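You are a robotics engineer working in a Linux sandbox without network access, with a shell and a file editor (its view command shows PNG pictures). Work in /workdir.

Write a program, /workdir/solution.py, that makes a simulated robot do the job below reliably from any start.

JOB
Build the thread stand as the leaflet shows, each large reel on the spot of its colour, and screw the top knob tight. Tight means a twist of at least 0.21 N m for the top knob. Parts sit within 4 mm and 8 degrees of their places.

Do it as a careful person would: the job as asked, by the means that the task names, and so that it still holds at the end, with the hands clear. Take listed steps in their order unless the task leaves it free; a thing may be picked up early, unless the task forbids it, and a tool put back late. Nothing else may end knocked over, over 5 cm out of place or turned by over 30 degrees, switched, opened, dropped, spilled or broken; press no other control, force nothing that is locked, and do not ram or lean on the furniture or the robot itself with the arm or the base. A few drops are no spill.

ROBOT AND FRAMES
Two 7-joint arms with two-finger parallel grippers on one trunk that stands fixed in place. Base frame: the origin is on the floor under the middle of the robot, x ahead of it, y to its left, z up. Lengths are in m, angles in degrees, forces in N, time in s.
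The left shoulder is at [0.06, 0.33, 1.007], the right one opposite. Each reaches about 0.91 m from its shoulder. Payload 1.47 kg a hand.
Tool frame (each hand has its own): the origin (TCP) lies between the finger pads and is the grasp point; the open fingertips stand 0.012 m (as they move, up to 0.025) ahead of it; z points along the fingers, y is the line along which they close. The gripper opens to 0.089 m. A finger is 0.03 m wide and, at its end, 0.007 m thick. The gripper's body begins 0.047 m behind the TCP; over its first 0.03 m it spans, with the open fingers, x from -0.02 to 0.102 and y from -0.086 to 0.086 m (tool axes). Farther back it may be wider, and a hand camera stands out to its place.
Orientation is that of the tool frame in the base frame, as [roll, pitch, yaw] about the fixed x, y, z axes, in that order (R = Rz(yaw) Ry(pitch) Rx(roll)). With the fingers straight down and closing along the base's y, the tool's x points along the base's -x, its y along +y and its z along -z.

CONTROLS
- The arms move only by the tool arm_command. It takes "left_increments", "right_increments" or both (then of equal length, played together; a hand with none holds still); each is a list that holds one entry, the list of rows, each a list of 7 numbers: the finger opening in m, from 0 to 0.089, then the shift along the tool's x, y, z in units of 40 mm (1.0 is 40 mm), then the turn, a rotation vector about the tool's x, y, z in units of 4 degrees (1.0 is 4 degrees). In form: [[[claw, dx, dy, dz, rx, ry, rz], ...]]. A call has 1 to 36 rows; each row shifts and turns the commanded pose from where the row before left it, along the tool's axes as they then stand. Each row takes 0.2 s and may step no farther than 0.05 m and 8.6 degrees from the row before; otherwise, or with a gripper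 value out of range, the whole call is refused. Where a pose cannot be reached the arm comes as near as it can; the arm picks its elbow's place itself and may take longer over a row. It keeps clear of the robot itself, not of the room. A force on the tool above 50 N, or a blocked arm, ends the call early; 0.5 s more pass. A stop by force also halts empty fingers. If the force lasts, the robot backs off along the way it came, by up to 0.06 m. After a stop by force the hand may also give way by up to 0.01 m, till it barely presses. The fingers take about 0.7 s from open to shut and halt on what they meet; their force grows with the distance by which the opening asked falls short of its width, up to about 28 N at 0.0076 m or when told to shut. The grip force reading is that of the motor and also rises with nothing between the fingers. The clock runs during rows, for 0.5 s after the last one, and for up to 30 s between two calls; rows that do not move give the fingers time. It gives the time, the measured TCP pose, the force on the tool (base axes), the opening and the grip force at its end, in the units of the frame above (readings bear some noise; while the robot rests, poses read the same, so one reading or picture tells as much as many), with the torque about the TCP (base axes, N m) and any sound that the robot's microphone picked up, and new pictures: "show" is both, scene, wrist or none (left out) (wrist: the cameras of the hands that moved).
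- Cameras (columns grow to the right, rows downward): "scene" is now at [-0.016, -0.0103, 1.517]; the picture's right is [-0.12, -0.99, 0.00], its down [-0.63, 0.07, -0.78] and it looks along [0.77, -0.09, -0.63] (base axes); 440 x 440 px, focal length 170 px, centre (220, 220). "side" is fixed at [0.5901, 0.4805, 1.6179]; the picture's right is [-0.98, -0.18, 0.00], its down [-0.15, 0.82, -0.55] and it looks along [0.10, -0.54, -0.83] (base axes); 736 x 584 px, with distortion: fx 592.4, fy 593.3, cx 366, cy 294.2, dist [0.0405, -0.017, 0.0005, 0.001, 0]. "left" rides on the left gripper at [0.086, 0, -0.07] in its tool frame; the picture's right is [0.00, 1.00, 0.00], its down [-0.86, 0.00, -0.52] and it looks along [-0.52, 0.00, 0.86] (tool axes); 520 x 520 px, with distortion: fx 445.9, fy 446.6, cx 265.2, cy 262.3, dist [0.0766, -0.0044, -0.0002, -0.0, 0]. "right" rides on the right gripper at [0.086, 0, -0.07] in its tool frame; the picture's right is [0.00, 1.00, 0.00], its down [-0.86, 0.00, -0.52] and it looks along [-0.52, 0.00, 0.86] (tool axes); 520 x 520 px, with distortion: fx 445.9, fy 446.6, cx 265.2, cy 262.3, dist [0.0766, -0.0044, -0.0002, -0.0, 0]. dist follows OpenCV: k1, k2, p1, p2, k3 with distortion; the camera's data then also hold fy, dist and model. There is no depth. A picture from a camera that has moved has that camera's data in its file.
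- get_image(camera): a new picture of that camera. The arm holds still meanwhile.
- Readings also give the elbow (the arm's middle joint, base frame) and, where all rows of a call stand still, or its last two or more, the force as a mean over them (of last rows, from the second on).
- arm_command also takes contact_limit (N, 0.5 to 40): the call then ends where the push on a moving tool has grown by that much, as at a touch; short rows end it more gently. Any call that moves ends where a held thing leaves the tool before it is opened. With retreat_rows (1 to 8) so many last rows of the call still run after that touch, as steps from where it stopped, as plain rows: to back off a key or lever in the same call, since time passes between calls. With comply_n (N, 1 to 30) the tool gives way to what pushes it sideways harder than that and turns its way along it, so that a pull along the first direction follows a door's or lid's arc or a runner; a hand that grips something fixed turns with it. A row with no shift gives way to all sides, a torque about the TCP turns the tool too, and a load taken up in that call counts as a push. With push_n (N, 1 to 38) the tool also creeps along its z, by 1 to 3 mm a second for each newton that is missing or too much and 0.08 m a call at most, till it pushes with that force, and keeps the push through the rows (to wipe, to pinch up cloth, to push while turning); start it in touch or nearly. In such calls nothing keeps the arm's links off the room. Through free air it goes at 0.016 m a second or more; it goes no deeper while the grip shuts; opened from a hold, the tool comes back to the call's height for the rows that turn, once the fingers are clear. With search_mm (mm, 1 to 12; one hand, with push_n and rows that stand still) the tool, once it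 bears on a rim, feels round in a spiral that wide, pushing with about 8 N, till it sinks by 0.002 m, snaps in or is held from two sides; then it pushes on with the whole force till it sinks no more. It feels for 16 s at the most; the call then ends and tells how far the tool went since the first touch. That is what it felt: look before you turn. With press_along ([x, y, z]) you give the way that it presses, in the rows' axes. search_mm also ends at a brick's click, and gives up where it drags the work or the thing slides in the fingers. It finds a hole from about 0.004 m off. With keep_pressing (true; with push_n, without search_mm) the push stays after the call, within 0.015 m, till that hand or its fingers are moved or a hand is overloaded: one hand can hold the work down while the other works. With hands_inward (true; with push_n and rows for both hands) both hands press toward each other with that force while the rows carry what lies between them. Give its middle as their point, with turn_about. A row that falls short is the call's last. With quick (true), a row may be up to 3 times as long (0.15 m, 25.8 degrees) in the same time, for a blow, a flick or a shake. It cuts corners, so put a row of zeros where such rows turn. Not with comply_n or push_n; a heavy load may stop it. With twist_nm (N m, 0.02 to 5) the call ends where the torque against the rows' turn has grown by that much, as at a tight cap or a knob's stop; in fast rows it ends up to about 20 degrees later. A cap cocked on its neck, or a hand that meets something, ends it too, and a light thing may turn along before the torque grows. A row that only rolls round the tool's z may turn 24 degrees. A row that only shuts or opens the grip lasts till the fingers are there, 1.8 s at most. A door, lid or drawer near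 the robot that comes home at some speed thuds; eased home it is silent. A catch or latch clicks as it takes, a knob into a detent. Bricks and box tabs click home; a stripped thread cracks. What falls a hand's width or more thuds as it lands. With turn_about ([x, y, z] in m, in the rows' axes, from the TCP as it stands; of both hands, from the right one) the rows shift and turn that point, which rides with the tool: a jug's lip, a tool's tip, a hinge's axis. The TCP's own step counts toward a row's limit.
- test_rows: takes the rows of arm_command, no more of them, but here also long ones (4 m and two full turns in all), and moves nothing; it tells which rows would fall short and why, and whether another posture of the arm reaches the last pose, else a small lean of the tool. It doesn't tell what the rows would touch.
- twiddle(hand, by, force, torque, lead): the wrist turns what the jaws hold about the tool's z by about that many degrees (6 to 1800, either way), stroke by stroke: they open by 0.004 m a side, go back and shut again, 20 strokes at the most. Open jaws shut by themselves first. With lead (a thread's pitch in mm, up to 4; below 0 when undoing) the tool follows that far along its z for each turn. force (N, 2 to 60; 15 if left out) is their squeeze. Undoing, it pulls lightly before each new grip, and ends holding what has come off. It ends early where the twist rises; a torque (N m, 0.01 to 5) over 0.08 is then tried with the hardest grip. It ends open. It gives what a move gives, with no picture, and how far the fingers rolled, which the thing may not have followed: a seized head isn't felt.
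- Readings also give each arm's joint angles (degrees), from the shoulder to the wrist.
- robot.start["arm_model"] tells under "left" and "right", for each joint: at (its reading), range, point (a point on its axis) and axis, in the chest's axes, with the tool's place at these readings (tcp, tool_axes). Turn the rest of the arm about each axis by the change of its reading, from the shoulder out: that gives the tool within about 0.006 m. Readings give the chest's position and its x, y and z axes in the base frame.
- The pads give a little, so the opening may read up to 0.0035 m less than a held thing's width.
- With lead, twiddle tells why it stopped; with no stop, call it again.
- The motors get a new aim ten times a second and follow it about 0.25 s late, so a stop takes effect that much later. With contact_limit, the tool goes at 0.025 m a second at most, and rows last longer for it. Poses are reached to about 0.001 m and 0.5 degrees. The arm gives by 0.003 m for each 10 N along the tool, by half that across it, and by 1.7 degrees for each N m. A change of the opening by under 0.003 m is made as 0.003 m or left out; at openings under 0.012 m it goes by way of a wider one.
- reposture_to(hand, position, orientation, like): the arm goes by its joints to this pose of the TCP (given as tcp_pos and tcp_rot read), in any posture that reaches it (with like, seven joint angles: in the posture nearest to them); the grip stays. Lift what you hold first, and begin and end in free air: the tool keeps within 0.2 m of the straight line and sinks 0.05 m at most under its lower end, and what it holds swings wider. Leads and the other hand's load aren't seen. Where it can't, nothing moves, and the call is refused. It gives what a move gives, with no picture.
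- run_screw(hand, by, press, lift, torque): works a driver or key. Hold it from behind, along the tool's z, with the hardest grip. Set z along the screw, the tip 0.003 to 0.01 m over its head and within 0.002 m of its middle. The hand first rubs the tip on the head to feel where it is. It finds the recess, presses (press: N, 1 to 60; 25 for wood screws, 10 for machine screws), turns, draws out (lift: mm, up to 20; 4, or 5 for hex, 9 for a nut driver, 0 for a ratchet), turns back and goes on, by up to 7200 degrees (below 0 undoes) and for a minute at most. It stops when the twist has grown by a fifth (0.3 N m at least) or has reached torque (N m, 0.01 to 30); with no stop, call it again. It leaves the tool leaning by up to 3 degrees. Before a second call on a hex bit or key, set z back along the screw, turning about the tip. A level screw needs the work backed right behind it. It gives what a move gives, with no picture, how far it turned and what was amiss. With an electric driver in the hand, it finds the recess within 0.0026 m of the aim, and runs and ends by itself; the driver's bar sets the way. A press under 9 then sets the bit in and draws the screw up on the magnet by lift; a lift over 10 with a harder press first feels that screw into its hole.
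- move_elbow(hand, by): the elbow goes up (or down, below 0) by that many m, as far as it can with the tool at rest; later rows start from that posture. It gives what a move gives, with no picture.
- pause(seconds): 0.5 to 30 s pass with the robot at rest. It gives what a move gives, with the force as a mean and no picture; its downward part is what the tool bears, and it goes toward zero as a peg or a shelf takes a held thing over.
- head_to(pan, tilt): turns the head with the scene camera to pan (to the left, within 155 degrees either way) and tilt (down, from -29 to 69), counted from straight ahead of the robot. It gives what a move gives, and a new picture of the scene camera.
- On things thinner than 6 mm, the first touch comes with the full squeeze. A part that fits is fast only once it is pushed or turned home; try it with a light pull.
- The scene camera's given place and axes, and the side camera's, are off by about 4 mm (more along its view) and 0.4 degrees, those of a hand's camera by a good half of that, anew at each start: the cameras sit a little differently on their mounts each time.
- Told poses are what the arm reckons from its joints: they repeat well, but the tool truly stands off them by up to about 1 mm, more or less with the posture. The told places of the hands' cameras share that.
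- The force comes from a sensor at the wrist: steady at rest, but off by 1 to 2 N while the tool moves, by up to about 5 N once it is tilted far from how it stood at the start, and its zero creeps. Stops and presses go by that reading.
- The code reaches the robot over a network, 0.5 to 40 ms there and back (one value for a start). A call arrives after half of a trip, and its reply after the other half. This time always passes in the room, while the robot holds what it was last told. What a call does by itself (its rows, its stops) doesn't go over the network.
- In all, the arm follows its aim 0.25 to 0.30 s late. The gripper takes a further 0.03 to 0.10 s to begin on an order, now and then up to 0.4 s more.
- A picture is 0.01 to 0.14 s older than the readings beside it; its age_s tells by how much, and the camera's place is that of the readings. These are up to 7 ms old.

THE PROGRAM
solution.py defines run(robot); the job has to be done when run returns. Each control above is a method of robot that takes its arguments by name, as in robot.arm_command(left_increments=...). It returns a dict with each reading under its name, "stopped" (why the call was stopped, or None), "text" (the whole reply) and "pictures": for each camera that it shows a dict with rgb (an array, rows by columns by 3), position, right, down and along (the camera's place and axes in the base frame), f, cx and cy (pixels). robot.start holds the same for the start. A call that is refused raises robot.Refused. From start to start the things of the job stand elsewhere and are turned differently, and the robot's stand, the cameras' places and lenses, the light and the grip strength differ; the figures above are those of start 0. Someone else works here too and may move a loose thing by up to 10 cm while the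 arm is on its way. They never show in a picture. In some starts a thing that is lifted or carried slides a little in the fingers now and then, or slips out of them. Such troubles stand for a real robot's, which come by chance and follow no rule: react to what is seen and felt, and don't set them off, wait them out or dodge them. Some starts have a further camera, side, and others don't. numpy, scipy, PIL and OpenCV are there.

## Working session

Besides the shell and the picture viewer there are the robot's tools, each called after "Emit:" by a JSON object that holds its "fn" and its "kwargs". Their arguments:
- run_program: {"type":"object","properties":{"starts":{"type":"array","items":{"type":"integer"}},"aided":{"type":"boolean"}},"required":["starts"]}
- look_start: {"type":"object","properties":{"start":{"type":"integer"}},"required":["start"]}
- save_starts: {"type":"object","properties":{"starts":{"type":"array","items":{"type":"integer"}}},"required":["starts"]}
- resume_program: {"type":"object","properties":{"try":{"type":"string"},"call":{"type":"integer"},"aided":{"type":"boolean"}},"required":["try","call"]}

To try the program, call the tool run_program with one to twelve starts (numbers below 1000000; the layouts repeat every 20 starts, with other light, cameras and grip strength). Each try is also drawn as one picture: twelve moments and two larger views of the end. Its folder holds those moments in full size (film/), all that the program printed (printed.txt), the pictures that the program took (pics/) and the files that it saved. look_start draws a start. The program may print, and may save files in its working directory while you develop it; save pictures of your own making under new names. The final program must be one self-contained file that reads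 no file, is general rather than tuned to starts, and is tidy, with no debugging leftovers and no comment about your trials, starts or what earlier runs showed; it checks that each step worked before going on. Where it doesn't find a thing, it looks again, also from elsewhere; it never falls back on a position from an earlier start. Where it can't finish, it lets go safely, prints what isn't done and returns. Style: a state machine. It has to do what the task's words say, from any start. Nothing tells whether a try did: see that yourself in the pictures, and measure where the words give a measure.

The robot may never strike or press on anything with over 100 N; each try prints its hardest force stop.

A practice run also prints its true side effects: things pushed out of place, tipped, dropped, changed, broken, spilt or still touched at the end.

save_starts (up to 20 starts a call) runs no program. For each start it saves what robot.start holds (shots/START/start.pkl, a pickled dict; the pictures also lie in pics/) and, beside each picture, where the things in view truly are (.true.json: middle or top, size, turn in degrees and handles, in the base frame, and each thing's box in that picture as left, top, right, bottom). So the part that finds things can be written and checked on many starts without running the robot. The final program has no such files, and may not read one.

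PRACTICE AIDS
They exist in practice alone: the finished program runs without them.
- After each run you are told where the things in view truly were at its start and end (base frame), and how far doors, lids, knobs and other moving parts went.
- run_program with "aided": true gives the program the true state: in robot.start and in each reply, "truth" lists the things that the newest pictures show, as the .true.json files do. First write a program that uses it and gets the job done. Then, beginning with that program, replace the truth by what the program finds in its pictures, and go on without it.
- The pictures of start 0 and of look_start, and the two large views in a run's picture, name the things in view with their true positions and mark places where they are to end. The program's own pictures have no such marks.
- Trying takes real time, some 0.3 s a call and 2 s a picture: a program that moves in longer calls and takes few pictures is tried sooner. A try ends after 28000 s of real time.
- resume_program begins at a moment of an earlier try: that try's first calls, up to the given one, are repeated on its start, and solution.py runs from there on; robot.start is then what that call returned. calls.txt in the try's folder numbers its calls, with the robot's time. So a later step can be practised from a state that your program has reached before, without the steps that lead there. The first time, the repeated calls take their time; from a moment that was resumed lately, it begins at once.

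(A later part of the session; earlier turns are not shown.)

```bash
cd /workdir; cat src/a_shapes.py src/c_arms.py
```

```text
"""Builds the thread stand of the leaflet with two arms.

The hand cameras find each part by fitting its known shape to the edges in a picture.  A planner picks
the arm, the grasp and a low route for it.  Above its peg or the post, the part in the fingers and its
target are measured in one picture, and the part is lowered by touch.  A state machine takes the
leaflet's steps in their order, checks each, and fetches again what was moved or has slipped.
"""
import itertools
from dataclasses import dataclass, field

import cv2
import numpy as np
from scipy.spatial.transform import Rotation

MM = 1e-3
UP = np.array([0.0, 0.0, 1.0])


# ---------------------------------------------------------------- geometry

def turn(axis, degrees):
    """Rotation matrix about the x, y or z axis."""
    c, s = np.cos(np.radians(degrees)), np.sin(np.radians(degrees))
    return np.array({'x': [[1, 0, 0], [0, c, -s], [0, s, c]],
                     'y': [[c, 0, s], [0, 1, 0], [-s, 0, c]],
                     'z': [[c, -s, 0], [s, c, 0], [0, 0, 1]]}[axis], float)


def unit(v):
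    v = np.asarray(v, float)
    return v / np.maximum(np.linalg.norm(v, axis=-1, keepdims=True), 1e-12)


def length(v):
    return float(np.linalg.norm(v))


def polar(radius, degrees):
    a = np.radians(degrees)
    return np.stack([radius * np.cos(a), radius * np.sin(a)], -1)


def bearing(v):
    return float(np.degrees(np.arctan2(v[1], v[0])))


def wrap(degrees, period=360.0):
    return (degrees + period / 2) % period - period / 2


def angle_between(a, b):
    return float(np.degrees(np.arccos(np.clip(unit(a) @ unit(b), -1, 1))))


def swing(a, b):
    """The least rotation that takes direction a to direction b."""
    return Rotation.from_rotvec(unit(np.cross(a, b)) * angle_between(a, b), degrees=True).as_matrix()


@dataclass
class Pose:
    p: np.ndarray
    R: np.ndarray = field(default_factory=lambda: np.eye(3))

    def __matmul__(self, other):
        return Pose(self.p + self.R @ other.p, self.R @ other.R)

    def inverse(self):
        return Pose(-self.R.T @ self.p, self.R.T)

    def carry(self, points):
        return np.asarray(points, float) @ self.R.T + self.p

    def shifted(self, by):
        return Pose(self.p + by, self.R)

    @property
    def axis(self):
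        return self.R[:, 2]

    @property
    def yaw(self):
        return bearing(self.R[:, 0])


# ---------------------------------------------------------------- the kit

COLOURS = {
    'felt': (95, 103, 122), 'white': (250, 243, 225), 'walnut': (110, 65, 35), 'wood': (220, 165, 110),
    'post': (185, 125, 75), 'birch': (240, 210, 160), 'steel': (235, 235, 235), 'brass': (240, 195, 85),
    'bronze': (135, 95, 35), 'velvet': (160, 40, 42), 'cream': (245, 235, 212), 'finger': (45, 42, 38),
    'red': (225, 78, 72), 'yellow': (238, 208, 75), 'green': (92, 165, 80), 'blue': (92, 118, 200),
    'black': (88, 80, 76),
}
MATERIALS = list(COLOURS)
PALETTE = np.array(list(COLOURS.values()), float)
SPOT_COLOURS = ('red', 'yellow', 'green', 'blue', 'black')

BASE_RADIUS, BASE_TOP, BASE_PEG_TOP = 104 * MM, 24 * MM, 62 * MM
POST_HALF, POST_TOP, STUD_TOP = 6 * MM, 172 * MM, 186 * MM
TIER_TOP, TIER_PEG_TOP = 15 * MM, 46 * MM
SPOTS = {colour: polar(76 * MM, 180 + 72 * i) for i, colour in enumerate(SPOT_COLOURS)}
TIER_PEGS = [polar(47 * MM, 90 * i) for i in range(4)]


def turned(profile, material, at=(0.0, 0.0)):
    """Solids (x, y, z0, z1, r0, r1, is_box, material) from a profile of (z, radius) in mm."""
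    return [(*at, z0 * MM, z1 * MM, r0 * MM, r1 * MM, 0, MATERIALS.index(material))
            for (z0, r0), (z1, r1) in zip(profile, profile[1:])]


def block(z0, z1, half_x, half_y, material, at=(0.0, 0.0)):
    """A box as a solid; its two radii are its half widths."""
    return [(*at, z0, z1, half_x, half_y, 1, MATERIALS.index(material))]


def peg(foot, top, at):
    foot, top = foot / MM, top / MM
    return turned([(foot, 3), (top - 4, 3), (top, 1.6)], 'birch', at)


def label(z, inner, outer, material, at=(0.0, 0.0)):
    return [(*at, z, inner, outer, MATERIALS.index(material))]


class Shape:
    """Convex solids along z, less a through bore, with flat rings of paint on their top faces.

    face is the height of the outline that shows best from above, tell are the materials by whose colour it
    is known, period is the turn after which it looks the same, and the fingers take it by its width grip,
    down to depth under its height.
    """

    def __init__(self, solids, bore=0.0, square_bore=False, paint=(), tell=(), period=0,
                 height=0.0, face=0.0, grip=0.0, depth=0.0):
        self.solids = np.array(solids, float)
        self.bore, self.square_bore, self.paint, self.period = bore, square_bore, list(paint), period
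        self.top = self.solids[:, 3].max()
        self.height = height or self.top
        self.face = face or self.top
        self.radius = (np.hypot(*self.solids[:, :2].T) + self.solids[:, 4:6].max(1)).max()
        self.grip, self.depth = grip or 2 * self.radius, depth
        self.tell = [MATERIALS.index(m) for m in tell]
        self.middle = UP * (self.top + self.solids[:, 2].min()) / 2
        self.bound = np.hypot(self.radius * (1 + 0.42 * self.solids[:, 6].max()), self.top - self.middle[2])
        self.rims, self.pillars = self._rims(), self._pillars()

    def _pillars(self):
        """Upright cylinders (x, y, top, radius) that together hold the shape."""
        x, y, _, top, r0, r1, box, _ = self.solids.T
        pillars = np.unique(np.c_[x, y, top, np.where(box, np.hypot(r0, r1), np.maximum(r0, r1))], axis=0)
        return np.array([p for p in pillars if ((pillars[:, :2] == p[:2]) & (pillars[:, 2:] >= p[2:])).all(1).sum() == 1])

    def _rims(self):
        """Outlines (x, y, z, half width in x and in y, is_box) that do not depend on the point of view."""
        rims = [(x, y, z, *((r0, r1) if box else (r, r)), box)
                for x, y, z0, z1, r0, r1, box, _ in self.solids for z, r in ((z0, r0), (z1, r1))]
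        rims += [(x, y, z, r, r, 0) for x, y, z, inner, outer, _ in self.paint for r in (inner, outer) if r]
        if self.bore:
            rims += [(0, 0, z, self.bore, self.bore, self.square_bore) for z in (0, self.height)]
        return np.unique(np.round(rims, 6), axis=0)

    def outline(self, eye, step):
        """Points and tangents along all edges as seen from eye, the hidden ones included."""
        points, tangents = [], []

        def line(a, b):
            n = max(1, int(length(b - a) / step))
            points.append(a + (b - a) * ((np.arange(n) + 0.5) / n)[:, None])
            tangents.append(np.tile(unit(b - a), (n, 1)))

        corners = np.array([(1, 1), (-1, 1), (-1, -1), (1, -1), (1, 1)])
        for x, y, z, r, across, box in self.rims:
            if box:
                for a, b in zip(corners, corners[1:]):
                    line(np.r_[(x, y) + a * (r, across), z], np.r_[(x, y) + b * (r, across), z])
            else:
                a = np.linspace(0, 360, int(np.clip(2 * np.pi * r / step, 12, 160)), endpoint=False)
                points.append(np.c_[(x, y) + polar(r, a), np.full(len(a), z)])
                tangents.append(np.c_[polar(1, a + 90), np.zeros(len(a))])
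        for x, y, z0, z1, r0, r1, box, _ in self.solids:
            if box:
                for a in corners[:4]:
                    line(np.r_[(x, y) + a * (r0, r1), z0], np.r_[(x, y) + a * (r0, r1), z1])
                continue
            toward = eye[:2] - (x, y)
            graze = (r0 + (r1 - r0) * (eye[2] - z0) / (z1 - z0)) / max(length(toward), 1e-9)
            if abs(graze) < 1:
                for side in (-1, 1):
                    a = bearing(toward) + side * np.degrees(np.arccos(graze))
                    line(np.r_[(x, y) + polar(r0, a), z0], np.r_[(x, y) + polar(r1, a), z1])
        return np.concatenate(points), np.concatenate(tangents)

    @staticmethod
    def _passage(solids, eye, rays):
        """Where the rays enter and leave the side walls of each solid."""
        x, y, z0, z1, r0, r1, box = solids.T[:7, :, None]
        ox, oy, (dx, dy, dz) = eye[0] - x, eye[1] - y, rays.T
        slope = (r1 - r0) / (z1 - z0)
        radius = r0 + slope * (eye[2] - z0)
        a = dx * dx + dy * dy - (slope * dz) ** 2 + 1e-15
        b = ox * dx + oy * dy - slope * dz * radius
        root = b * b - a * (ox * ox + oy * oy - radius * radius)
        half = np.sqrt(np.maximum(root, 0))
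        enter, leave = (-b - half) / a, (-b + half) / a
        enter = np.where((a < 0) & (slope * dz < 0), -np.inf, np.where(root < 0, np.inf, enter))
        leave = np.where((a < 0) & (slope * dz > 0), np.inf, leave)
        if box.any():
            dx, dy = dx + 1e-12, dy + 1e-12
            span_x, span_y = r0 / np.abs(dx), r1 / np.abs(dy)
            enter = np.where(box, np.maximum(-ox / dx - span_x, -oy / dy - span_y), enter)
            leave = np.where(box, np.minimum(-ox / dx + span_x, -oy / dy + span_y), leave)
        return enter, leave

    def cast(self, eye, rays):
        """Depth, material and surface normal of what each ray meets first, and whether that is in the bore."""
        wall, leave = self._passage(self.solids, eye, rays)
        faces = (self.solids[:, 2:4].T[:, :, None] - eye[2]) / (rays[:, 2] + 1e-12)
        enter, leave = np.maximum(wall, faces.min(0)), np.minimum(leave, faces.max(0))
        in_bore = np.zeros(enter.shape, bool)
        if self.bore:
            bore = np.array([[0, 0, 0, 1, self.bore, self.bore, self.square_bore]], float)
            bore_in, bore_out = self._passage(bore, eye, rays)
            in_bore = (enter > bore_in) & (enter < bore_out)
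            enter = np.where(in_bore, bore_out, enter)
        enter = np.where((enter < leave) & (enter > 0), enter, np.inf)
        first = enter.argmin(0), np.arange(len(rays))
        depth, solid, in_bore = enter[first], self.solids[first[0]], in_bore[first]
        hit = eye + rays * np.minimum(depth, 9)[:, None]
        flat = ~in_bore & (depth > wall[first])
        lean = np.where(in_bore | (solid[:, 6] > 0), 0, (solid[:, 4] - solid[:, 5]) / (solid[:, 3] - solid[:, 2]))
        normal = unit(np.c_[unit(hit[:, :2] - solid[:, :2]) * np.where(in_bore, -1, 1)[:, None], lean])
        normal[flat] = -np.sign(rays[flat, 2:]) * UP
        material = solid[:, 7].astype(int)
        for x, y, z, inner, outer, paint in self.paint:
            r = np.hypot(hit[:, 0] - x, hit[:, 1] - y)
            material[flat & (np.abs(hit[:, 2] - z) < 1e-5) & (r > inner) & (r < outer)] = paint
        return depth, material, normal, in_bore


def reel_shape(radius, height, bore, depth, material):
    solids = (turned([(0, radius), (3, radius)], 'birch')
              + turned([(3, radius - 1.2), (height - 3, radius - 1.2)], material)
              + turned([(height - 3, radius), (height, radius - 0.2)], 'birch'))
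    paint = (label(height * MM, (bore + 1.15) * MM, (radius - 2.4) * MM, material)
             + label(height * MM, 0, (bore + 0.4) * MM, 'walnut'))
    return Shape(solids, bore * MM, paint=paint, tell=[material], depth=depth * MM)


SHAPES = {colour: reel_shape(18, 50, 4.4, 25, colour) for colour in SPOT_COLOURS}
SHAPES['small'] = reel_shape(14, 34, 3.9, 21, 'cream')
SHAPES['column'] = Shape(
    turned([(0, 15), (8, 15), (10, 13.5), (16, 15), (59, 15), (65, 13.5), (67, 15), (75, 15)], 'post'),
    9 * MM, tell=['post'], depth=30 * MM)
SHAPES['tier'] = Shape(
    turned([(0, 65.7), (15, 65.7)], 'wood') + turned([(15, 16.2), (38, 16.2)], 'wood')
    + [s for at in TIER_PEGS for s in peg(TIER_TOP, TIER_PEG_TOP, at)],
    6.3 * MM, square_bore=True, tell=['wood'], period=90, height=38 * MM, face=TIER_TOP, grip=33 * MM, depth=19 * MM)
SHAPES['cushion'] = Shape(
    turned([(0, 26), (10, 27)], 'wood')
    + turned([(10, 25), (17, 26.6), (23, 26.7), (29, 25.8), (35, 19)], 'velvet')
    + turned([(35, 13.6), (36, 13.6)], 'wood'), 9 * MM, tell=['velvet'], face=32.5 * MM, depth=31 * MM)
SHAPES['knob'] = Shape(
    turned([(0, 12.2), (2, 12.2)], 'bronze') + turned([(2, 11.5), (5.7, 13.7), (18.3, 13.7), (21.5, 10.9)], 'bronze'),
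    paint=label(21.5 * MM, 0, 10.9 * MM, 'brass') + label(0, 3.5 * MM, 12.2 * MM, 'brass'),
    tell=['brass', 'bronze'], face=20 * MM, depth=16 * MM)
SHAPES['base'] = Shape(
    turned([(0, 104), (21.5, 104), (24, 101.5)], 'walnut')
    + [s for at in SPOTS.values() for s in peg(BASE_TOP, BASE_PEG_TOP, at)]
    + block(BASE_TOP, POST_TOP, POST_HALF, POST_HALF, 'post') + turned([(172, 3), (184, 3), (186, 2)], 'steel'),
    paint=label(BASE_TOP, 0, 100.5 * MM, 'white')
    + [ring for colour, at in SPOTS.items() for ring in label(BASE_TOP, 0, 22 * MM, colour, at)],
    tell=SPOT_COLOURS, period=360, face=BASE_TOP, grip=2 * POST_HALF, depth=75 * MM)
SHAPES.update({f'lying {kind}': Shape(block(0, 2 * shape.radius, shape.radius, shape.top / 2, 'wood'),
                                      grip=shape.top, depth=2 * shape.radius - 4 * MM) for kind, shape in SHAPES.items()})
SHAPES['stud'] = Shape(turned([(185.9, 2), (186, 2)], 'steel'))
REELS = [*SPOT_COLOURS, *['small'] * 4]
KIT = [*REELS, 'column', 'tier', 'cushion', 'knob']


@dataclass(eq=False)
class Thing:
    """A part, where it was last seen, and the seat on the stand that it has taken, if any."""
    kind: str
    pose: Pose
    seat: object = None

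    @classmethod
    def resting(cls, kind, xy, level, R):
        """The part with its middle over xy, turned by R, as it rests on a top at this level."""
        shape, upright = SHAPES[kind], min(abs(R[2, 2]), 1)
        z = level + upright * shape.middle[2] + np.sqrt(1 - upright ** 2) * shape.radius
        return cls(kind, Pose(np.r_[xy, z] - R @ shape.middle, R))

    @property
    def shape(self):
        return SHAPES[self.kind]

    @property
    def middle(self):
        return self.pose.carry(self.shape.middle)

    @property
    def tilt(self):
        return angle_between(self.pose.axis, UP)

    @property
    def lying(self):
        return 45 < self.tilt < 135

    def handle(self, side):
        """The part as the fingers take it: itself, or from a side, as it lies, a block that is held by its ends."""
        if not side:
            return self
        return Thing(f'lying {self.kind}', Pose(self.middle - self.shape.radius * UP, turn('z', bearing(self.pose.axis) + side)))

    def flipped(self):
        R = self.pose.R @ turn('x', 180)
        return Thing(self.kind, Pose(self.middle - R @ self.shape.middle, R))

    def pillars(self):
        """Upright cylinders (x, y, top, radius) that together hold the part."""
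        shape = self.shape
        if self.tilt < 10:
            return np.c_[self.pose.carry(shape.pillars[:, :3]), shape.pillars[:, 3]]
        spine = self.pose.carry(np.outer(np.linspace(0.1, 0.9, 4), UP * shape.top))
        bulge = shape.radius * np.sin(np.radians(self.tilt)) + 0.1 * shape.top * abs(self.pose.axis[2])
        return np.c_[spine + UP * bulge, np.full(len(spine), shape.radius)]

    def overlaps(self, other):
        """Whether the two would have to share the same room."""
        def cores(thing):
            return thing.pose.carry(np.outer(np.linspace(0.2, 0.8, 3), UP * thing.shape.face))
        apart = cores(self)[:, None] - cores(other)
        aside = np.hypot(apart[..., 0], apart[..., 1]) < 0.8 * (self.shape.radius + other.shape.radius)
        return bool((aside & (np.abs(apart[..., 2]) < 0.13 * (self.shape.face + other.shape.face))).any())


# ---------------------------------------------------------------- the arms
# A stance of a hand is (x, y, z, heading, tilt): the fingers close level and point tilt degrees out from
# straight down toward the heading, with the camera on that side.

WIDE_OPEN = 89 * MM
CAMERA_PLACE, CAMERA_TILT = np.array([86, 0, -70]) * MM, 31
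SHOULDER, FULL_STRETCH = np.array([0.06, 0.33, 0]), 0.640


class Setback(Exception):
    """A step that did not work and can be tried again."""


class Slip(Setback):
    """A part has left the fingers."""


class OutOfReach(Setback):
    """A stance that the arm cannot take after all."""


def tool_axes(stances):
    heading, tilt = np.radians(stances[..., 3]), np.radians(stances[..., 4:])
    ahead = np.stack([np.cos(heading), np.sin(heading), 0 * heading], -1)
    return np.stack([ahead * np.cos(tilt) + UP * np.sin(tilt), np.cross(ahead, UP),
                     ahead * np.sin(tilt) - UP * np.cos(tilt)], -1)


def tool_pose(stance):
    return Pose(stance[:3], tool_axes(stance))


def raised(stance, by):
    return stance + np.multiply.outer(by, (0, 0, 1, 0, 0))


def hand_balls(gap):
    """Balls (x, y, z, radius) in the tool's frame that together hold the hand, its camera and the wrist."""
    tip, half = fingertip(gap) / MM, gap / 2 / MM
    side = [(x, half + 3.5, tip - 3.5, 4) for x in (-11.5, 0, 11.5)]
    side += [(x, half + 7, tip - back, 7.5) for x in (-8, 8) for back in (17, 28, 38)]
    side += [(0, half + 20, tip - 50, 12), (0, half + 32, tip - 62, 12), (0, min(half + 40, 76), tip - 76, 12)]
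    side += [(x, y, -60, 14) for x in (-8, 8) for y in (10, 30)]
    side += [(0, 50, -85, 15), (0, 25, -78, 29), (0, 15, -105, 37), (0, 15, -135, 37), (-51, 8, -92, 12), (-51, 8, -113, 12)]
    middle = [(91, 0, -83, 21), (70, 0, -102, 16), (50, 0, -114, 16)] + [(0, 0, z, 42) for z in range(-170, -290, -35)]
    return np.r_[side, np.array(side) * (1, -1, 1, 1), middle] * MM


class Linkage:
    """An arm's joints.  Rows turn them by the least steps that serve, which can wind them up to their stops."""

    def __init__(self, model, chest):
        self.points, self.axes = np.add(model['point'], chest), unit(model['axis'])
        self.home, self.ranges = np.array(model['at']), np.array(model['range'])
        self.tool = Pose(np.add(model['tcp'], chest), np.transpose(model['tool_axes']))

    def toward(self, joints, goal):
        """The joint angles after one step toward this pose of the tool."""
        links = [Pose(np.zeros(3))]
        turns = Rotation.from_rotvec(self.axes * (joints - self.home)[:, None], degrees=True).as_matrix()
        for point, R in zip(self.points, turns):
            links.append(links[-1] @ Pose(point - R @ point, R))
        tool = links[-1] @ self.tool
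        axes = [link.R @ axis for link, axis in zip(links, self.axes)]
        levers = [tool.p - link.carry(point) for link, point in zip(links, self.points)]
        jacobian = np.c_[np.cross(axes, levers), axes]
        off = np.r_[goal.p - tool.p, Rotation.from_matrix(goal.R @ tool.R.T).as_rotvec()]
        step = np.degrees(jacobian @ np.linalg.solve(jacobian.T @ jacobian + 1e-6 * np.eye(6), off))
        return joints + step * min(1, 20 / (np.abs(step).max() + 1e-9))

    def solve(self, joints, stance):
        """The joint angles, near these, that give this stance."""
        for _ in range(10):
            joints = self.toward(joints, tool_pose(stance))
        return joints

    def strain(self, joints, path):
        """A cost for how fast, how far and how near to their stops the joints turn along these stances."""
        joints = self.solve(joints, path[0])
        course = [joints]
        for a, b in zip(path, path[1:]):
            count = int(max(length((b - a)[:3]) / (15 * MM), length((b - a)[3:]) / 4)) + 1
            for stance in np.linspace(a, b, count + 1)[1:]:
                course.append(self.toward(course[-1], tool_pose(stance)))
        room = np.minimum(course - self.ranges[:, 0], self.ranges[:, 1] - course).min()
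        fastest, farthest = np.abs(np.diff(course, axis=0)).max(), np.abs(course - joints)[:, [2, 4]].max()
        return (fastest / 10) ** 2 + (farthest / 80) ** 2 + (max(35 - room, 0) / 8) ** 2


class Arm:
    """One arm: it keeps track of the commanded pose, of what the fingers hold, and of stances that have failed."""

    def __init__(self, robot, side):
        self.robot, self.side, self.reading = robot, side, robot.start
        self.outward = 1 if side == 'left' else -1
        self.shoulder = self.reading['chest position'] + SHOULDER * (1, self.outward, 1)
        self.linkage = Linkage(self.reading['arm_model'][side], self.reading['chest position'])
        self.rest = np.array([0.45, 0.45 * self.outward, 1.1, 0, CAMERA_TILT])
        self.opening, self.mount_errors, self.failed = WIDE_OPEN, [], []
        self.held = self.grip = None
        self.aim, self.stance = self.pose, np.zeros(5)

    @property
    def pose(self):
        turned_by = Rotation.from_euler('xyz', self.reading[f'{self.side}_tcp_rot'], degrees=True)
        return Pose(np.array(self.reading[f'{self.side}_tcp_pos']), turned_by.as_matrix())

    @property
    def gap(self):
        return self.reading[f'{self.side}_finger_gap']

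    @property
    def joints(self):
        return np.array(self.reading[f'{self.side}_joint angles'])

    @property
    def twist(self):
        """The torque with which the hand turns clockwise, seen from above."""
        return self.reading[f'{self.side}_ft_torque'][2]

    @property
    def has_slipped(self):
        return self.gap < 0.6 * self.held.shape.grip

    @property
    def resting(self):
        return length(self.stance[:3] - self.rest[:3]) < 0.03

    def stance_of(self, pose):
        heading = self.stance[3] + wrap(bearing(pose.R[:, 1]) + 90 - self.stance[3])
        return np.r_[pose.p, heading, bearing((-pose.R[2, 2], pose.R[2, 0]))]

    def wrist(self, stances):
        """The middle of the wrist, turned as near to the shoulder as it can be."""
        along = tool_axes(stances)[..., 2]
        behind = stances[..., :3] - 0.247 * along
        inward = self.shoulder - behind
        return behind + 0.076 * unit(inward - (inward * along).sum(-1, keepdims=True) * along)

    def stretch(self, stances):
        return np.linalg.norm(self.wrist(stances) - self.shoulder, axis=-1)

    def upright(self, stance):
        """Joint angles that have the arm in the upright plane toward this stance."""
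        return np.array([-self.outward * bearing(self.wrist(stance) - self.shoulder), 15, 0, 100, 0, 40, 0])

    def take_note(self, reply, aim=None):
        """Keeps a reply; without an aim, the commanded pose is the measured one."""
        self.reading = reply
        self.aim = aim or self.pose
        self.stance = self.stance_of(self.aim)
        if self.held:
            self.held.pose = self.pose @ self.grip
            if self.has_slipped:
                raise Slip(f'the {self.held.kind} slipped out of the {self.side} hand')

    def command(self, poses, **options):
        """Plays one row for each pose; returns why the call was stopped, if it was."""
        steps = [a.inverse() @ b for a, b in zip([self.aim, *poses], poses)]
        rows = [[float(n) for n in (self.opening, *step.p / 0.04, *Rotation.from_matrix(step.R).as_rotvec(degrees=True) / 4)]
                for step in steps]
        increments = {f'{self.side}_increments': [rows]}
        if not options and (len(poses) > 6 or length(poses[-1].p - self.aim.p) > 0.03):
            if 'fall short' in self.robot.test_rows(**increments)['text']:
                raise OutOfReach(f'the {self.side} arm cannot go that way')
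        reply = self.robot.arm_command(**increments, **options)
        self.take_note(reply, None if reply['stopped'] or options.keys() - {'contact_limit'} else poses[-1])
        return reply['stopped']

    def follow(self, path, step=30 * MM, **options):
        """Goes through these stances, with a halt at each sharp corner; returns why it stopped early, if it did."""
        poses, course = [], None
        for a, b in zip([self.stance, *path], path):
            if length((b - a)[:3]) > 4 * MM:
                poses += [tool_pose(a)] * 2 * (course is not None and angle_between(course, (b - a)[:3]) > 50)
                course = (b - a)[:3]
            count = int(max(length((b - a)[:3]) / step, length((b - a)[3:]) / 7.5) + 0.999) or 1
            poses += [tool_pose(stance) for stance in np.linspace(a, b, count + 1)[1:]]
        rows = 36 if abs(path[-1][3] - self.stance[3]) < 160 else 20    # less than half a turn in one call
        for first in range(0, len(poses), rows):
            stopped = self.command(poses[first:first + rows], **options)
            if stopped:
                return stopped
        return None

    def move(self, path, step=30 * MM):
        """Goes through these stances in free air, and makes sure that it has arrived."""
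        for _ in range(2):
            if self.follow([*path, path[-1]], step):
                raise Setback(f'the {self.side} hand met something on its way')
            if length(self.pose.p - self.aim.p) < 2.5 * MM and angle_between(self.pose.axis, self.aim.axis) < 1.2:
                return
            self.take_note(self.reading)
            path = path[-1:]
        raise OutOfReach(f'the {self.side} hand did not arrive')

    def nudge(self, stance, within):
        """Makes the measured stance this one, nearby."""
        for _ in range(2):
            off = stance - self.stance_of(self.pose)
            if length(off[:2]) < within and abs(off[2]) < 1.5 * MM and length(off[3:]) < 0.4:
                return
            self.move([self.stance + off], 10 * MM)

    def descend(self, by, force=4):
        """Goes straight down, in one call, until it touches something; returns whether it did."""
        return self.follow([raised(self.stance, -by)], max(5 * MM, by / 35), contact_limit=force)

    def feel_in(self, radius, force):
        """Presses down and feels round in a spiral until what it holds sinks."""
        down = [float(n) for n in -self.aim.R[2]]
        self.command([self.aim] * 2, push_n=force, search_mm=radius / MM, press_along=down)

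    def roll(self, by, step, **options):
        """Turns clockwise about the line of the fingers; returns why it stopped early, if it did."""
        turns = np.arange(step, by + step / 2, step)
        return self.command([self.aim @ Pose(np.zeros(3), turn('z', angle)) for angle in turns], **options)

    def twiddle(self, by, lead, torque):
        """Screws down what lies between the fingers, stroke by stroke; returns why it stopped early, if it did."""
        reply = self.robot.twiddle(hand=self.side, by=by, lead=lead / MM, torque=torque)
        self.take_note(reply)
        self.opening = self.gap
        return reply['stopped']

    def set_fingers(self, opening):
        self.opening = min(opening, WIDE_OPEN)
        self.command([self.aim] * 2)

    def hold(self, thing):
        self.held, self.grip = thing, self.pose.inverse() @ thing.pose

    def let_go(self, play=12 * MM):
        self.held = None
        self.set_fingers(self.gap + play)

    def reposture(self, stance):
        """Goes by the joints to this stance, with the arm in an upright plane; rows alone let the elbow wander."""
        angles = Rotation.from_matrix(tool_axes(stance)).as_euler('xyz', degrees=True)
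        reply = self.robot.reposture_to(hand=self.side, position=stance[:3].tolist(), orientation=angles.tolist(),
                                        like=self.linkage.solve(self.upright(stance), stance).tolist())
        self.stance = stance
        self.take_note(reply)
        if reply['stopped']:
            raise Setback(f'the {self.side} hand met something on its way')

    def look(self):
        """A new view.  The first few with the fingers wide open also tell how the camera sits on its mount."""
        picture = self.robot.get_image(camera=self.side)['pictures'][self.side]
        if self.gap > WIDE_OPEN - 0.6 * MM and len(self.mount_errors) < 3:
            error = View(picture, self.pose, self.gap, np.zeros(3)).mount_error()
            self.mount_errors += [] if error is None else [error]
        return View(picture, self.pose, self.gap, np.median(self.mount_errors or [np.zeros(3)], axis=0))
```

```bash
cd /workdir; cat src/d_scene.py; cat src/e_plan.py | head -180
```

```text
# ---------------------------------------------------------------- what is where

@dataclass(eq=False)
class Seat:
    """A place on the stand: the part that belongs there, the part that carries it, and where on that."""
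    name: str
    kind: str
    carrier: str
    at: np.ndarray
    tip: float

    @property
    def on_post(self):
        return not self.at[:2].any()


COLUMN_TOP = BASE_TOP + SHAPES['column'].height
HUB_TOP = COLUMN_TOP + SHAPES['tier'].height
CUSHION_TOP = HUB_TOP + SHAPES['cushion'].height
LEAFLET = [
    [Seat(f'{colour} reel', colour, 'base', np.r_[at, BASE_TOP], BASE_PEG_TOP) for colour, at in SPOTS.items()],
    [Seat('column', 'column', 'base', UP * BASE_TOP, STUD_TOP)],
    [Seat('upper tier', 'tier', 'base', UP * COLUMN_TOP, STUD_TOP)],
    [Seat(f'small reel {i + 1}', 'small', 'tier', np.r_[at, TIER_TOP], TIER_PEG_TOP) for i, at in enumerate(TIER_PEGS)],
    [Seat('pincushion', 'cushion', 'base', UP * HUB_TOP, STUD_TOP)],
    [Seat('top knob', 'knob', 'base', UP * CUSHION_TOP, STUD_TOP)],
]


class Scene:
    """The parts as they were last seen."""

    def __init__(self):
        self.things, self.level, self.outline = [], None, np.zeros((0, 2), np.float32)
        self.last_seen, self.phantoms, self.felt_levels = {}, [], []

    def one(self, kind):
        return next((thing for thing in self.things if thing.kind == kind), None)

    def others(self, *things):
        return [other for other in self.things if other not in things]

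    @property
    def base(self):
        return self.one('base')

    @property
    def stand(self):
        return [thing for thing in self.things if thing.seat or thing.kind == 'base']

    @property
    def loose(self):
        return self.others(*self.stand)

    @property
    def missing(self):
        kinds = list(KIT)
        for thing in self.others(self.base):
            kinds.remove(thing.kind)
        return kinds

    def open_seats(self):
        """The seats still to be filled, for each step of the leaflet that is not done."""
        taken = [thing.seat for thing in self.things]
        return [seats for seats in ([seat for seat in step if seat not in taken] for step in LEAFLET) if seats]

    def seat_pose(self, seat):
        return self.one(seat.carrier).pose @ Pose(seat.at)

    def add(self, things):
        """Notes new things; those that stand on the board show how far it goes at least."""
        self.things += things
        for thing in things:
            if thing.tilt < 10 and abs(thing.pose.p[2] - self.level) < 4 * MM:
                self.widen_board(thing.pose.p[:2] + polar(thing.shape.radius, np.arange(0, 360, 30)))

    def widen_board(self, places):
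        self.outline = cv2.convexHull(np.r_[self.outline, places].astype(np.float32))[:, 0]

    def trace_board(self, view):
        """Adds to the known part of the board what joins it in the view and has its colour."""
        steps = np.arange(-0.3, 0.3, 4 * MM)
        places = view.on_plane(view.centre, self.level) + np.stack(np.meshgrid(steps, steps, 0), -1)[:, :, 0]
        pixels = view.project(places)
        known = view.inside(pixels) & (np.apply_along_axis(self.inland, 2, places) > 0)
        if known.sum() > 2000:
            colours = tint(view.sample(view.image, pixels))
            alike = view.inside(pixels) & (np.linalg.norm(colours - np.median(colours[known], axis=0), axis=2) < 0.03)
            patches = cv2.connectedComponents(cv2.erode(alike.astype(np.uint8), np.ones((3, 3))))[1]
            self.widen_board(places[np.isin(patches, patches[known & (patches > 0)])][:, :2])

    def forget(self, thing):
        self.things.remove(thing)
        self.last_seen[thing.kind] = thing.middle

    def plausible(self, xy):
        """Whether a part seen here is in reach, and not where a closer look has shown that there is none."""
        return length((xy[0], abs(xy[1])) - SHOULDER[:2]) < 0.92 and all(length(xy - at) > 20 * MM for at in self.phantoms)

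    def inland(self, xy):
        """How far this place lies inside the part of the board that is known to be there."""
        return cv2.pointPolygonTest(self.outline, (float(xy[0]), float(xy[1])), True)

    def room(self, xy, things):
        """How far these places are from the nearest of these things."""
        pillars = np.concatenate([thing.pillars() for thing in things] + [[(9, 9, 0, 0)]])
        return (np.linalg.norm(xy[..., None, :] - pillars[:, :2], axis=-1) - pillars[:, 3]).min(-1)

    def relevel(self, by):
        """Takes in a touch by which the board, with all that is on it, lies this much higher than was thought."""
        self.felt_levels = (self.felt_levels or [self.level]) + [self.level + by]
        change = np.median(self.felt_levels) - self.level
        self.level += change
        for thing in self.things:
            thing.pose = thing.pose.shifted(change * UP)

    def move_stand(self, old, new):
        """Shifts and turns the whole stand on the board as one of its parts went from the old pose to the new."""
        R = turn('z', new.yaw - old.yaw)
        change = Pose(np.r_[new.p[:2], old.p[2]] - R @ old.p, R)
        for thing in self.stand:
            thing.pose = change @ thing.pose

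    def track_stand(self, view, reach=6 * MM, yaw=4):
        """Measures the stand anew; True if it shows, False if it should but doesn't, None if it is out of view."""
        marks = [thing for thing in self.stand if thing.kind == 'tier'] + [self.base]
        mark = next((mark for mark in marks if len(view.edges(mark, self.others(mark), 4)[0].points) > 60), None)
        if not mark:
            return None
        old = mark.pose
        self.move_stand(old, view.slide(mark, self.others(mark), reach, yaw))
        fit = view.fit(mark, self.others(mark), 3 * MM, (1.5 * MM, 0.2, 3))
        shows = fit.score > 0.5 and fit.support > 35
        self.move_stand(mark.pose, fit.pose if shows else old)
        return shows

    def track_stud(self, view):
        """Measures the stand by the bright top of its stud; returns whether that shows."""
        base = self.base
        fit = view.fit(Thing('stud', base.pose), self.others(base), 5 * MM, (0.5 * MM, 0.05, 0.05))
        if fit.score > 0.8:
            self.move_stand(base.pose, fit.pose)
        return fit.score > 0.8

    def track_loose(self, view, held=None):
        """Measures the loose things in view anew, and forgets those that are no longer where they were."""
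        for thing in self.loose:
            if thing is held or not view.inside(view.project(thing.middle)):
                continue
            if angle_between(view.eye - thing.middle, UP) > 50:
                continue
            fit = view.fit(thing, self.others(thing), 6 * MM, (0.3 * MM, 0.2, 5))
            if fit.in_view > 0.5 and fit.score > 0.55:
                thing.pose = fit.pose
            elif fit.in_view > 0.7 and fit.score < 0.4:
                self.forget(thing)

    def discover(self, view, thorough):
        """Adds the missing parts that the view shows; if thorough, also those that have fallen."""
        finder, centre = Finder(view), self.base.pose.p[:2]
        self.add(finder.find(self.missing, [self.level], Finder.UPRIGHT, self.things, (MM, 0.3, 5), self.plausible))
        self.trace_board(view)
        if not thorough:
            return
        shelves = [(self.level, np.inf), (self.level - 10 * MM, np.inf), (self.level + BASE_TOP, BASE_RADIUS)]
        shelves += [(thing.pose.p[2] + TIER_TOP, thing.shape.radius) for thing in self.stand if thing.kind == 'tier']
        for level, radius in shelves:
            for postures in (Finder.LYING, Finder.UPRIGHT + Finder.INVERTED):
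                self.things += finder.find(self.missing, [level], postures, self.things, (3 * MM, 3, 10),
                                           lambda xy: length(xy - centre) < radius and self.plausible(xy))


# ---------------------------------------------------------------- planning
# A pitch is the angle between a held part's axis and the line of the fingers.  At SIGHT_PITCH the camera
# looks straight down the bore.

SIGHT_PITCH = 47
PITCHES = np.array([wrap(pitch + quarter) for quarter in (0, 90, 180, 270) for pitch in (0, 20, 35, SIGHT_PITCH, 57, 70)])
LEAST_TILT, MOST_TILT = -45, 60
HEADINGS = np.arange(-150.0, 151, 15)
PLAY = 12 * MM                          # how much wider than a part the fingers open
OVER_BOARD, OVER_PARTS = 12 * MM, 22 * MM   # how high a part is carried
CRUISE, ALOFT = 125 * MM, 280 * MM      # how high over the board an empty hand goes by rows, and by its joints
REGRASP_COST, COST_PER_METRE = 6, 10


def anchor(shape, pitch, shallow):
    """Where in the tool's frame the middle of a part's foot is to lie.  The fingers take the end that is nearer
    to the hand; a shallow grip keeps them off the board beside a lying part."""
    sin, cos = np.sin(np.radians(pitch)), np.cos(np.radians(pitch))
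    axis, across = np.array([sin, 0, -cos]), np.array([cos, 0, sin])
    corners = np.array([(x, 0, fingertip(shape.grip)) for x in (-15 * MM, 15 * MM)])
    if cos > -0.01:
        along = (corners @ axis).min() + shape.depth - shape.height
    else:
        along = (corners @ axis).max() - shape.depth
    aside = 10 * MM * abs(sin)
    if shallow:
        aside = max(aside, (corners @ across * np.sign(sin)).max() - shape.grip / 2 + 3 * MM)
    return along * axis + aside * np.sign(sin) * across


def stances_at(thing, headings, pitch, foot):
    """The stances with these headings in which thing has this pitch and its foot at this place in the hand."""
    axis = thing.pose.axis
    lean = np.degrees(np.arctan2(polar(1, headings) @ axis[:2], axis[2]))
    stances = np.c_[np.zeros((len(headings), 3)), headings, wrap(pitch - lean)]
    stances[:, :3] = thing.pose.p - tool_axes(stances) @ foot
    return stances


def standoff(thing):
    """How far above its grip the hand is clear of the part."""
    return 45 * MM if thing.tilt > 20 else thing.shape.depth + 20 * MM


def pitch_of(grip):
    return bearing((-grip.axis[2], grip.axis[0]))


@dataclass
class Move:
    """One errand of one arm: the part, the pitch to take it at, the pose or the seat that it is to have, the
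    stance that the hand is making for, and the side from which it takes the part by its ends, if it does."""
    arm: Arm
    thing: Thing
    pitch: float
    goal: Thing
    stance: np.ndarray
    side: int = 0
    lowerings: int = 0


class Planner:
    """Chooses grasps and routes; it sees the things as upright pillars and the hand as balls."""

    def __init__(self, scene, arms):
        self.scene, self.arms = scene, arms

    def floor(self, arm, stances, balls, things, margin, level=None):
        """For each stance, the least height of the TCP at which the balls and the forearm are clear."""
        wrist = arm.wrist(stances)[:, None]
        forearm = wrist + unit(arm.shoulder - wrist) * np.arange(0, 0.25, 0.06)[:, None]
        centres = np.concatenate([stances[:, None, :3] + balls[:, :3] @ tool_axes(stances).transpose(0, 2, 1), forearm], 1)
        radii = np.r_[balls[:, 3], np.full(forearm.shape[1], 48 * MM)]
        least = np.tile((level or self.scene.level) + radii, (len(stances), 1))
        for x, y, top, radius in (pillar for thing in things for pillar in thing):
            apart = np.maximum(np.hypot(centres[..., 0] - x, centres[..., 1] - y) - radius - margin, 0)
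            least = np.where(apart < radii, np.maximum(least, top + np.sqrt(np.abs(radii ** 2 - apart ** 2))), least)
        return stances[:, 2] + (least - centres[..., 2]).max(1)

    def rate(self, arm, site, stances, without, spare=0.0):
        """The cost of each stance for taking or leaving the part at site; infinite where it can't be had."""
        shape = site.shape
        lift = np.maximum(self.lift(site), self.scene.level + CRUISE - stances[:, 2])
        stretch = np.maximum(arm.stretch(stances), arm.stretch(raised(stances, lift))) + spare
        cost = (np.maximum(stretch - 0.59, 0) / 0.04) ** 2 + np.abs(stances[:, 3] - bearing(site.middle - arm.shoulder)) / 60
        cost[(stretch > FULL_STRETCH) | (stances[:, 4] < LEAST_TILT) | (stances[:, 4] > MOST_TILT)] = np.inf
        failures = sum((np.abs(stances - stance) < (0.02, 0.02, 0.06, 20, 8)).all(1) for stance in arm.failed)
        cost += np.where(failures > 1, np.inf, REGRASP_COST * failures)
        own = [pillar for pillar in site.pillars() if site.tilt < 10 and
               (length(pillar[:2] - site.pose.p[:2]) > 20 * MM or pillar[3] > shape.grip)]
        pillars = [own] + [thing.pillars() for thing in self.scene.others(*without)
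                           if length((thing.middle - site.middle)[:2]) < 0.4]
        balls = np.unique(np.r_[hand_balls(shape.grip), hand_balls(shape.grip + PLAY)], axis=0)
        level = min(self.scene.level, site.middle[2] - shape.radius * (site.tilt > 45) - shape.middle[2] * (site.tilt <= 45))
        clear = np.flatnonzero(np.isfinite(cost))
        for margin, penalty in ((1.5 * MM, np.inf), (5 * MM, 1.5), (10 * MM, 0.5)):
            free = self.floor(arm, stances[clear], balls, pillars, margin, level) < stances[clear, 2] - MM
            cost[clear[~free]] += penalty
            clear = clear[free]
        return cost

    @staticmethod
    def headings(site):
        if site.lying:
            return wrap(bearing(site.pose.axis) + np.array([0, 180.0]))
        if site.kind.startswith('lying'):
            return np.array([site.pose.yaw])
        if site.kind == 'base':
            return wrap(site.pose.yaw + np.arange(0, 360.0, 90))
        return HEADINGS

    def lift(self, site):
        """How far above site the hand has to get with the part."""
        if site.seat:
            return self.scene.one(site.seat.carrier).pose.p[2] + site.seat.tip + OVER_PARTS - site.pose.p[2]
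        return standoff(site)

    def holds(self, site, *without, spare=0.0):
        """The cost of the best stance at site, and that stance, for each arm and pitch."""
        stances = np.array([stances_at(site, self.headings(site), pitch, anchor(site.shape, pitch, site.tilt > 20))
                            for pitch in PITCHES])
        cost = np.array([self.rate(arm, site, stances.reshape(-1, 5), without, spare) for arm in self.arms])
        cost = cost.reshape(len(self.arms), *stances.shape[:2])
        if site.seat:
            cost += np.abs(PITCHES - SIGHT_PITCH)[:, None] / (5 if site.seat.on_post else 25) * (site.kind != 'knob')
            cost[:, (PITCHES != 0) & (site.kind == 'knob')] = np.inf
        return cost.min(2), stances[np.arange(len(PITCHES)), cost.argmin(2)]

    def strain(self, arm, start, end, site):
        """The strain on the joints in carrying a part from start to end at site, and in leaving it there."""
        low, hover = start + 0.6 * (end - start), raised(end, self.lift(site))
        low[2] = start[2] + OVER_BOARD
        path = [start, low, raised(low, max(hover[2] - low[2], 0)), hover, end, self.aloft(arm, end)]
        beyond = max(arm.stretch(np.linspace(path[:-1], path[1:], 12)).max() - FULL_STRETCH, 0) / (4 * MM)
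        if arm.held:
            return beyond + arm.linkage.strain(arm.joints, path)
        return beyond + arm.linkage.strain(arm.upright(start), [self.aloft(arm, start), *path])

    def spots(self, thing):
        """Free places on the board for thing, the nearest first."""
        scene = self.scene
        low, high = scene.outline.min(0), scene.outline.max(0)
        grid = np.stack(np.meshgrid(*(np.arange(a, b, 20 * MM) for a, b in zip(low, high))), -1).reshape(-1, 2)
        grid = grid[scene.room(grid, scene.others(thing)) > thing.shape.bound + 8 * MM]
        grid = [xy for xy in grid if scene.inland(xy) > (thing.shape.bound if thing.tilt > 20 else thing.shape.radius)]
        return sorted(grid, key=lambda xy: length(xy - thing.middle[:2]))

    def cheapest(self, thing, sites, costs, side=0):
        """The best move to one of these sites, given the costs from there on for each site, arm and pitch."""
        start, grasps = self.holds(thing.handle(side), thing)
        total, least, move = start + costs, np.inf, None
        for site, arm, pitch in zip(*np.unravel_index(total.argsort(axis=None)[:25], total.shape)):
            if total[site, arm, pitch] < least:
                ends = grasps[arm, pitch], self.holds(sites[site].handle(side), thing)[1][arm, pitch]
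                cost = total[site, arm, pitch] + self.strain(self.arms[arm], *ends, sites[site])
                if cost < least:
                    least, move = cost, Move(self.arms[arm], thing, PITCHES[pitch], sites[site], ends[0], side)
        return move

    def next_move(self, thing, goal):
        """The first move that takes thing toward goal: straight there if one grip serves, else by way of the board."""
        end = self.holds(goal, thing)[0]
        move = self.cheapest(thing, [goal], end[None]) if thing.tilt < 20 else None
        spots = [] if move else self.spots(thing)
        if not spots:
            return move
        sites = [Thing.resting(thing.kind, xy, self.scene.level, np.eye(3)) for xy in spots[:60] + spots[60::4]]
        sites += [Thing.resting(thing.kind, xy, self.scene.level, turn('z', yaw) @ turn('y', 90))
                  for xy in spots[:12:3] + spots[12::len(spots) // 16 + 1] for yaw in range(0, 360, 30) if thing.tilt > 20]
        costs = np.array([self.holds(site, thing, spare=8 * MM)[0] for site in sites])
        away = COST_PER_METRE * np.array([[length((site.middle - other.middle)[:2]) for other in (thing, goal)] for site in sites])
        to_go = (costs + end).min((1, 2)) + away[:, 1] / 2 + np.array([np.inf if site.lying else 0 for site in sites])
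        for _ in range(3):
            onward = (costs + to_go[:, None, None]).min(0)
            to_go = np.minimum(to_go, (costs + onward).min((1, 2)) + REGRASP_COST)
        to_go = (to_go + away[:, 0])[:, None, None]
        move = self.cheapest(thing, sites, costs + to_go)
        for side in (90, -90) * thing.lying:
```

```bash
cd /workdir; cat src/e_plan.py | tail -n +181
```

```text
            if not move:
                costs = [self.holds(site.handle(side), thing)[0] if site.lying else end + np.inf for site in sites]
                move = self.cheapest(thing, sites, costs + to_go, side)
        return move

    def seating_move(self, seats):
        """The next move for these seats: the nearest part first, to the farthest seat that takes it."""
        scene = self.scene
        parts = sorted((thing for thing in scene.loose if thing.kind in [seat.kind for seat in seats]),
                       key=lambda thing: length((thing.middle - scene.base.pose.p)[:2]))
        for thing in parts:
            goals = [Thing(seat.kind, scene.seat_pose(seat), seat) for seat in seats if seat.kind == thing.kind]
            for goal in sorted(goals, key=lambda goal: -length(goal.pose.p[:2])):
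                fallen = [other for other in scene.loose if other is not thing and other.middle[2] > goal.pose.p[2]]
                move = scene.room(goal.pose.p[:2], fallen) > goal.shape.radius and self.next_move(thing, goal)
                if move:
                    return move
        crowded = np.array([parts[0].middle[:2], scene.base.pose.p[:2]])
        return self.clearing_move([thing for thing in scene.others(parts[0], *scene.stand)
                                   if scene.room(crowded[0], [thing]) < 0.08], crowded)

    def clearing_move(self, things, places):
        """A move that takes one of these things away from these places."""
        for thing in things:
            spots = [xy for xy in self.spots(thing)
                     if np.linalg.norm(places - xy, axis=1).min() > BASE_RADIUS + thing.shape.radius + 30 * MM]
            for xy in spots[:30:5]:
                move = self.next_move(thing, Thing.resting(thing.kind, xy, self.scene.level, np.eye(3)))
                if move:
                    return move
        return None

    def drawing_move(self):
        """The move that slides the stand to where its knob is in reach, or one that clears the way for that."""
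        scene = self.scene
        place, in_the_way = self.stand_place()
        if place is None:
            return None
        if in_the_way:
            return self.clearing_move(in_the_way, np.linspace(scene.base.pose.p[:2], place, 5))
        handle = max((thing for thing in scene.stand if thing is scene.base or thing.seat.on_post),
                     key=lambda thing: thing.pose.p[2])
        goal = Thing(handle.kind, handle.pose.shifted(np.r_[place - scene.base.pose.p[:2], 0]))
        cost, grasps = self.holds(handle, handle)
        cost = cost + self.holds(goal, *scene.stand)[0] + np.abs(PITCHES - SIGHT_PITCH) / 25
        arm, pitch = np.unravel_index(cost.argmin(), cost.shape)
        return Move(self.arms[arm], handle, PITCHES[pitch], goal, grasps[arm, pitch]) if np.isfinite(cost).any() else None

    def putting_back(self, arm):
        """A move that stands what the arm holds on a free spot nearby."""
        by_its_ends = abs(arm.grip.axis[1]) > 0.5
        for xy in [] if by_its_ends else self.spots(arm.held)[:40]:
            goal = Thing.resting(arm.held.kind, xy, self.scene.level, np.eye(3))
            stance = self.placing_stance(arm, goal)
            if stance is not None:
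                return Move(arm, arm.held, pitch_of(arm.grip), goal, stance)
        return None

    def placing_stance(self, arm, goal):
        """The best stance for leaving at goal what the arm holds, as it lies in the fingers now."""
        held, headings = arm.held, self.headings(goal)
        if goal.seat and held.shape.period:
            headings = wrap(arm.stance_of(arm.pose)[3] + goal.pose.yaw - held.pose.yaw + np.arange(0, 360, 90))
        stances = stances_at(goal, headings, pitch_of(arm.grip), arm.grip.p)
        cost = self.rate(arm, goal, stances, [held])
        for i in np.flatnonzero(cost < cost.min() + 5):
            cost[i] += self.strain(arm, arm.stance, stances[i], goal)
        return stances[cost.argmin()] if np.isfinite(cost).any() else None

    def screwing_stretch(self, centres):
        """How far the nearer arm has to stretch to screw the knob onto a stand at each of these places."""
        height = self.scene.level + STUD_TOP + OVER_PARTS + anchor(SHAPES['knob'], 0, False)[2]
        stances = np.c_[centres, np.tile((height, 0, 0), (len(centres), 1))]
        return np.min([arm.stretch(stances) for arm in self.arms], axis=0)

    def stand_place(self):
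        """Where to draw the stand so that the knob is in reach, and the loose things that are in the way there."""
        scene, here = self.scene, self.scene.base.pose.p[:2]
        steps = np.arange(-0.3, 0.3, 5 * MM)
        places = here + np.stack(np.meshgrid(steps, steps), -1).reshape(-1, 2)
        places = places[self.screwing_stretch(places) < FULL_STRETCH - 15 * MM]
        overhang = np.array([max(BASE_RADIUS - 10 * MM - scene.inland(xy), 0) for xy in places])
        places, overhang = places[overhang < BASE_RADIUS / 3], overhang[overhang < BASE_RADIUS / 3]
        if not len(places):
            return None, []
        way = np.linspace(here, places, 8)[1:]
        room = np.array([scene.room(way, [thing]).min(0) for thing in scene.loose] + [np.ones(len(places))]) - BASE_RADIUS
        cost = (100 * (room < 8 * MM).sum(0) + np.maximum(0.04 - room.min(0), 0) / 0.02 + overhang / 0.01
                + self.screwing_stretch(places) / 0.03 + np.linalg.norm(places - here, axis=1) / 0.1)
        best = cost.argmin()
        return places[best], [thing for thing, gap in zip(scene.loose, room[:, best]) if gap < 8 * MM]

    def lookout(self, point, distance, headings=HEADINGS, tilts=(CAMERA_TILT, 40, 50, 60), arms=None):
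        """An arm and a stance in which its camera looks at point from this far, if there is one."""
        stances = np.array([(0, 0, 0, heading, tilt) for heading in headings for tilt in tilts], float)
        axes = tool_axes(stances)
        sight = axes @ (turn('y', -CAMERA_TILT) @ UP)
        stances[:, :3] = point - distance * sight - axes @ CAMERA_PLACE
        options = []
        for arm in arms or self.arms:
            free = arm.stretch(stances) < FULL_STRETCH - 5 * MM
            if self.scene.level:
                pillars = [thing.pillars() for thing in self.scene.things]
                free &= self.floor(arm, stances, hand_balls(WIDE_OPEN), pillars, 20 * MM) < stances[:, 2] - 20 * MM
            cost = (np.abs(stances[:, 4] - tilts[0]) / 20 + np.abs(stances[:, 3] - bearing(point - arm.shoulder)) / 60
                    + arm.stretch(stances) / 0.2 + 0.5 * arm.resting)
            options += [(c, arm, stance) for c, stance in zip(cost[free], stances[free])]
        return min(options, key=lambda option: option[0], default=(0, None, None))[1:]

    def part_floor(self, arm, stances, pillars):
        """For each stance, the least height of the TCP at which the held part is carried."""
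        shape, axes = arm.held.shape, tool_axes(stances)
        ends = stances[:, None, :3] + arm.grip.carry([(0, 0, 0), shape.middle, UP * shape.top]) @ axes.transpose(0, 2, 1)
        bottom = ends[..., 2].min(1) - shape.radius * np.linalg.norm((axes @ arm.grip.axis)[:, :2], axis=1)
        apart = np.linalg.norm(ends[:, :, None, :2] - pillars[:, :2], axis=-1).min(1) - pillars[:, 3] - shape.radius
        under = np.where(apart < 12 * MM, pillars[:, 2] + OVER_PARTS, self.scene.level + OVER_BOARD)
        return stances[:, 2] - bottom + under.max(1)

    def aloft(self, arm, stance, spare=0.0):
        """The nearest stance with the same turn of the hand that is high above all things and in reach."""
        if not self.scene.level:
            return stance
        inward = np.r_[unit((arm.shoulder - stance[:3])[:2]), 0, 0, 0]
        stances = raised(stance, max(self.scene.level + ALOFT - stance[2], 0)) + np.outer(np.arange(0, 0.3, 0.01), inward)
        return stances[np.argmax(arm.stretch(stances) < max(FULL_STRETCH - spare, arm.stretch(stances).min() + MM))]

    def route(self, arm, end, to_stand=False):
        """Stances that lead to above end.  An empty hand keeps high; a part is carried low, and over free board."""
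        scene, start = self.scene, arm.stance
        pillars = [thing.pillars() for thing in scene.others(arm.held)]
        balls = hand_balls(arm.gap if arm.held else max(arm.gap, arm.opening))
        aside = np.r_[polar(1, bearing(end - start) + 90), 0, 0, 0]
        bends = itertools.product(((0.5, 0.5), (0.1, 0.1), (0.9, 0.9), (0.1, 0.9)), (-0.12, -0.08, -0.04, 0.04, 0.08, 0.12))
        options = []
        for shares, swerve in [((0.5, 0.5), 0), *bends]:
            knots = np.array([start, *(start + share * (end - start) + swerve * aside for share in shares), end])
            gone = np.r_[0, np.cumsum(np.linalg.norm(np.diff(knots[:, :2], axis=0), axis=1) + 1e-6)]
            count = int(max(gone[-1] / (18 * MM if arm.held else 29 * MM), length((end - start)[3:]) / 7.4)) + 2
            path = np.linspace(start, end, count)
            path[:, :2] = np.transpose([np.interp(np.linspace(0, gone[-1], count), gone, k) for k in knots.T[:2]])
            if arm.held:
                least = np.maximum(self.floor(arm, path, balls, pillars, 8 * MM) + 5 * MM,
                                   self.part_floor(arm, path, np.concatenate(pillars)))
                near = np.linalg.norm(path[:, :2] - scene.base.pose.p[:2], axis=1) < BASE_RADIUS
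                least = np.maximum(least, end[2] * (near & to_stand))
            elif scene.level:
                least = np.maximum(self.floor(arm, path, balls, pillars, 20 * MM) + 20 * MM, path[:, 2])
                least = np.maximum(least, (scene.level + CRUISE) * (gone[-1] > 0.05))
            else:
                least = path[:, 2].copy()
            least = np.maximum(least, np.maximum(np.r_[least[1:], end[2]], np.r_[start[2], least[:-1]]))
            path[:, 2] = np.minimum(np.maximum.accumulate(least), np.maximum.accumulate(least[::-1])[::-1])
            cost = 1000 * max(arm.stretch(path).max() - FULL_STRETCH - 3 * MM, 0)
            if arm.held:
                risk = np.mean([(z - scene.level) / 0.03 + 8 * (scene.inland((x, y)) < 0) for x, y, z in path[:, :3]])
                cost += gone[-1] * (1 + risk)
            options.append((cost, list(path)))
            if not cost:
                break
        return min(options, key=lambda option: option[0])[1]

    def go(self, arm, end, to_stand=False):
        """Takes the hand to end; it comes to rest above end before it goes down."""
        path = self.route(arm, end, to_stand)
        arm.move(path)
        if path[-1][2] > end[2] + 0.5 * MM:
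            arm.move([end])
```

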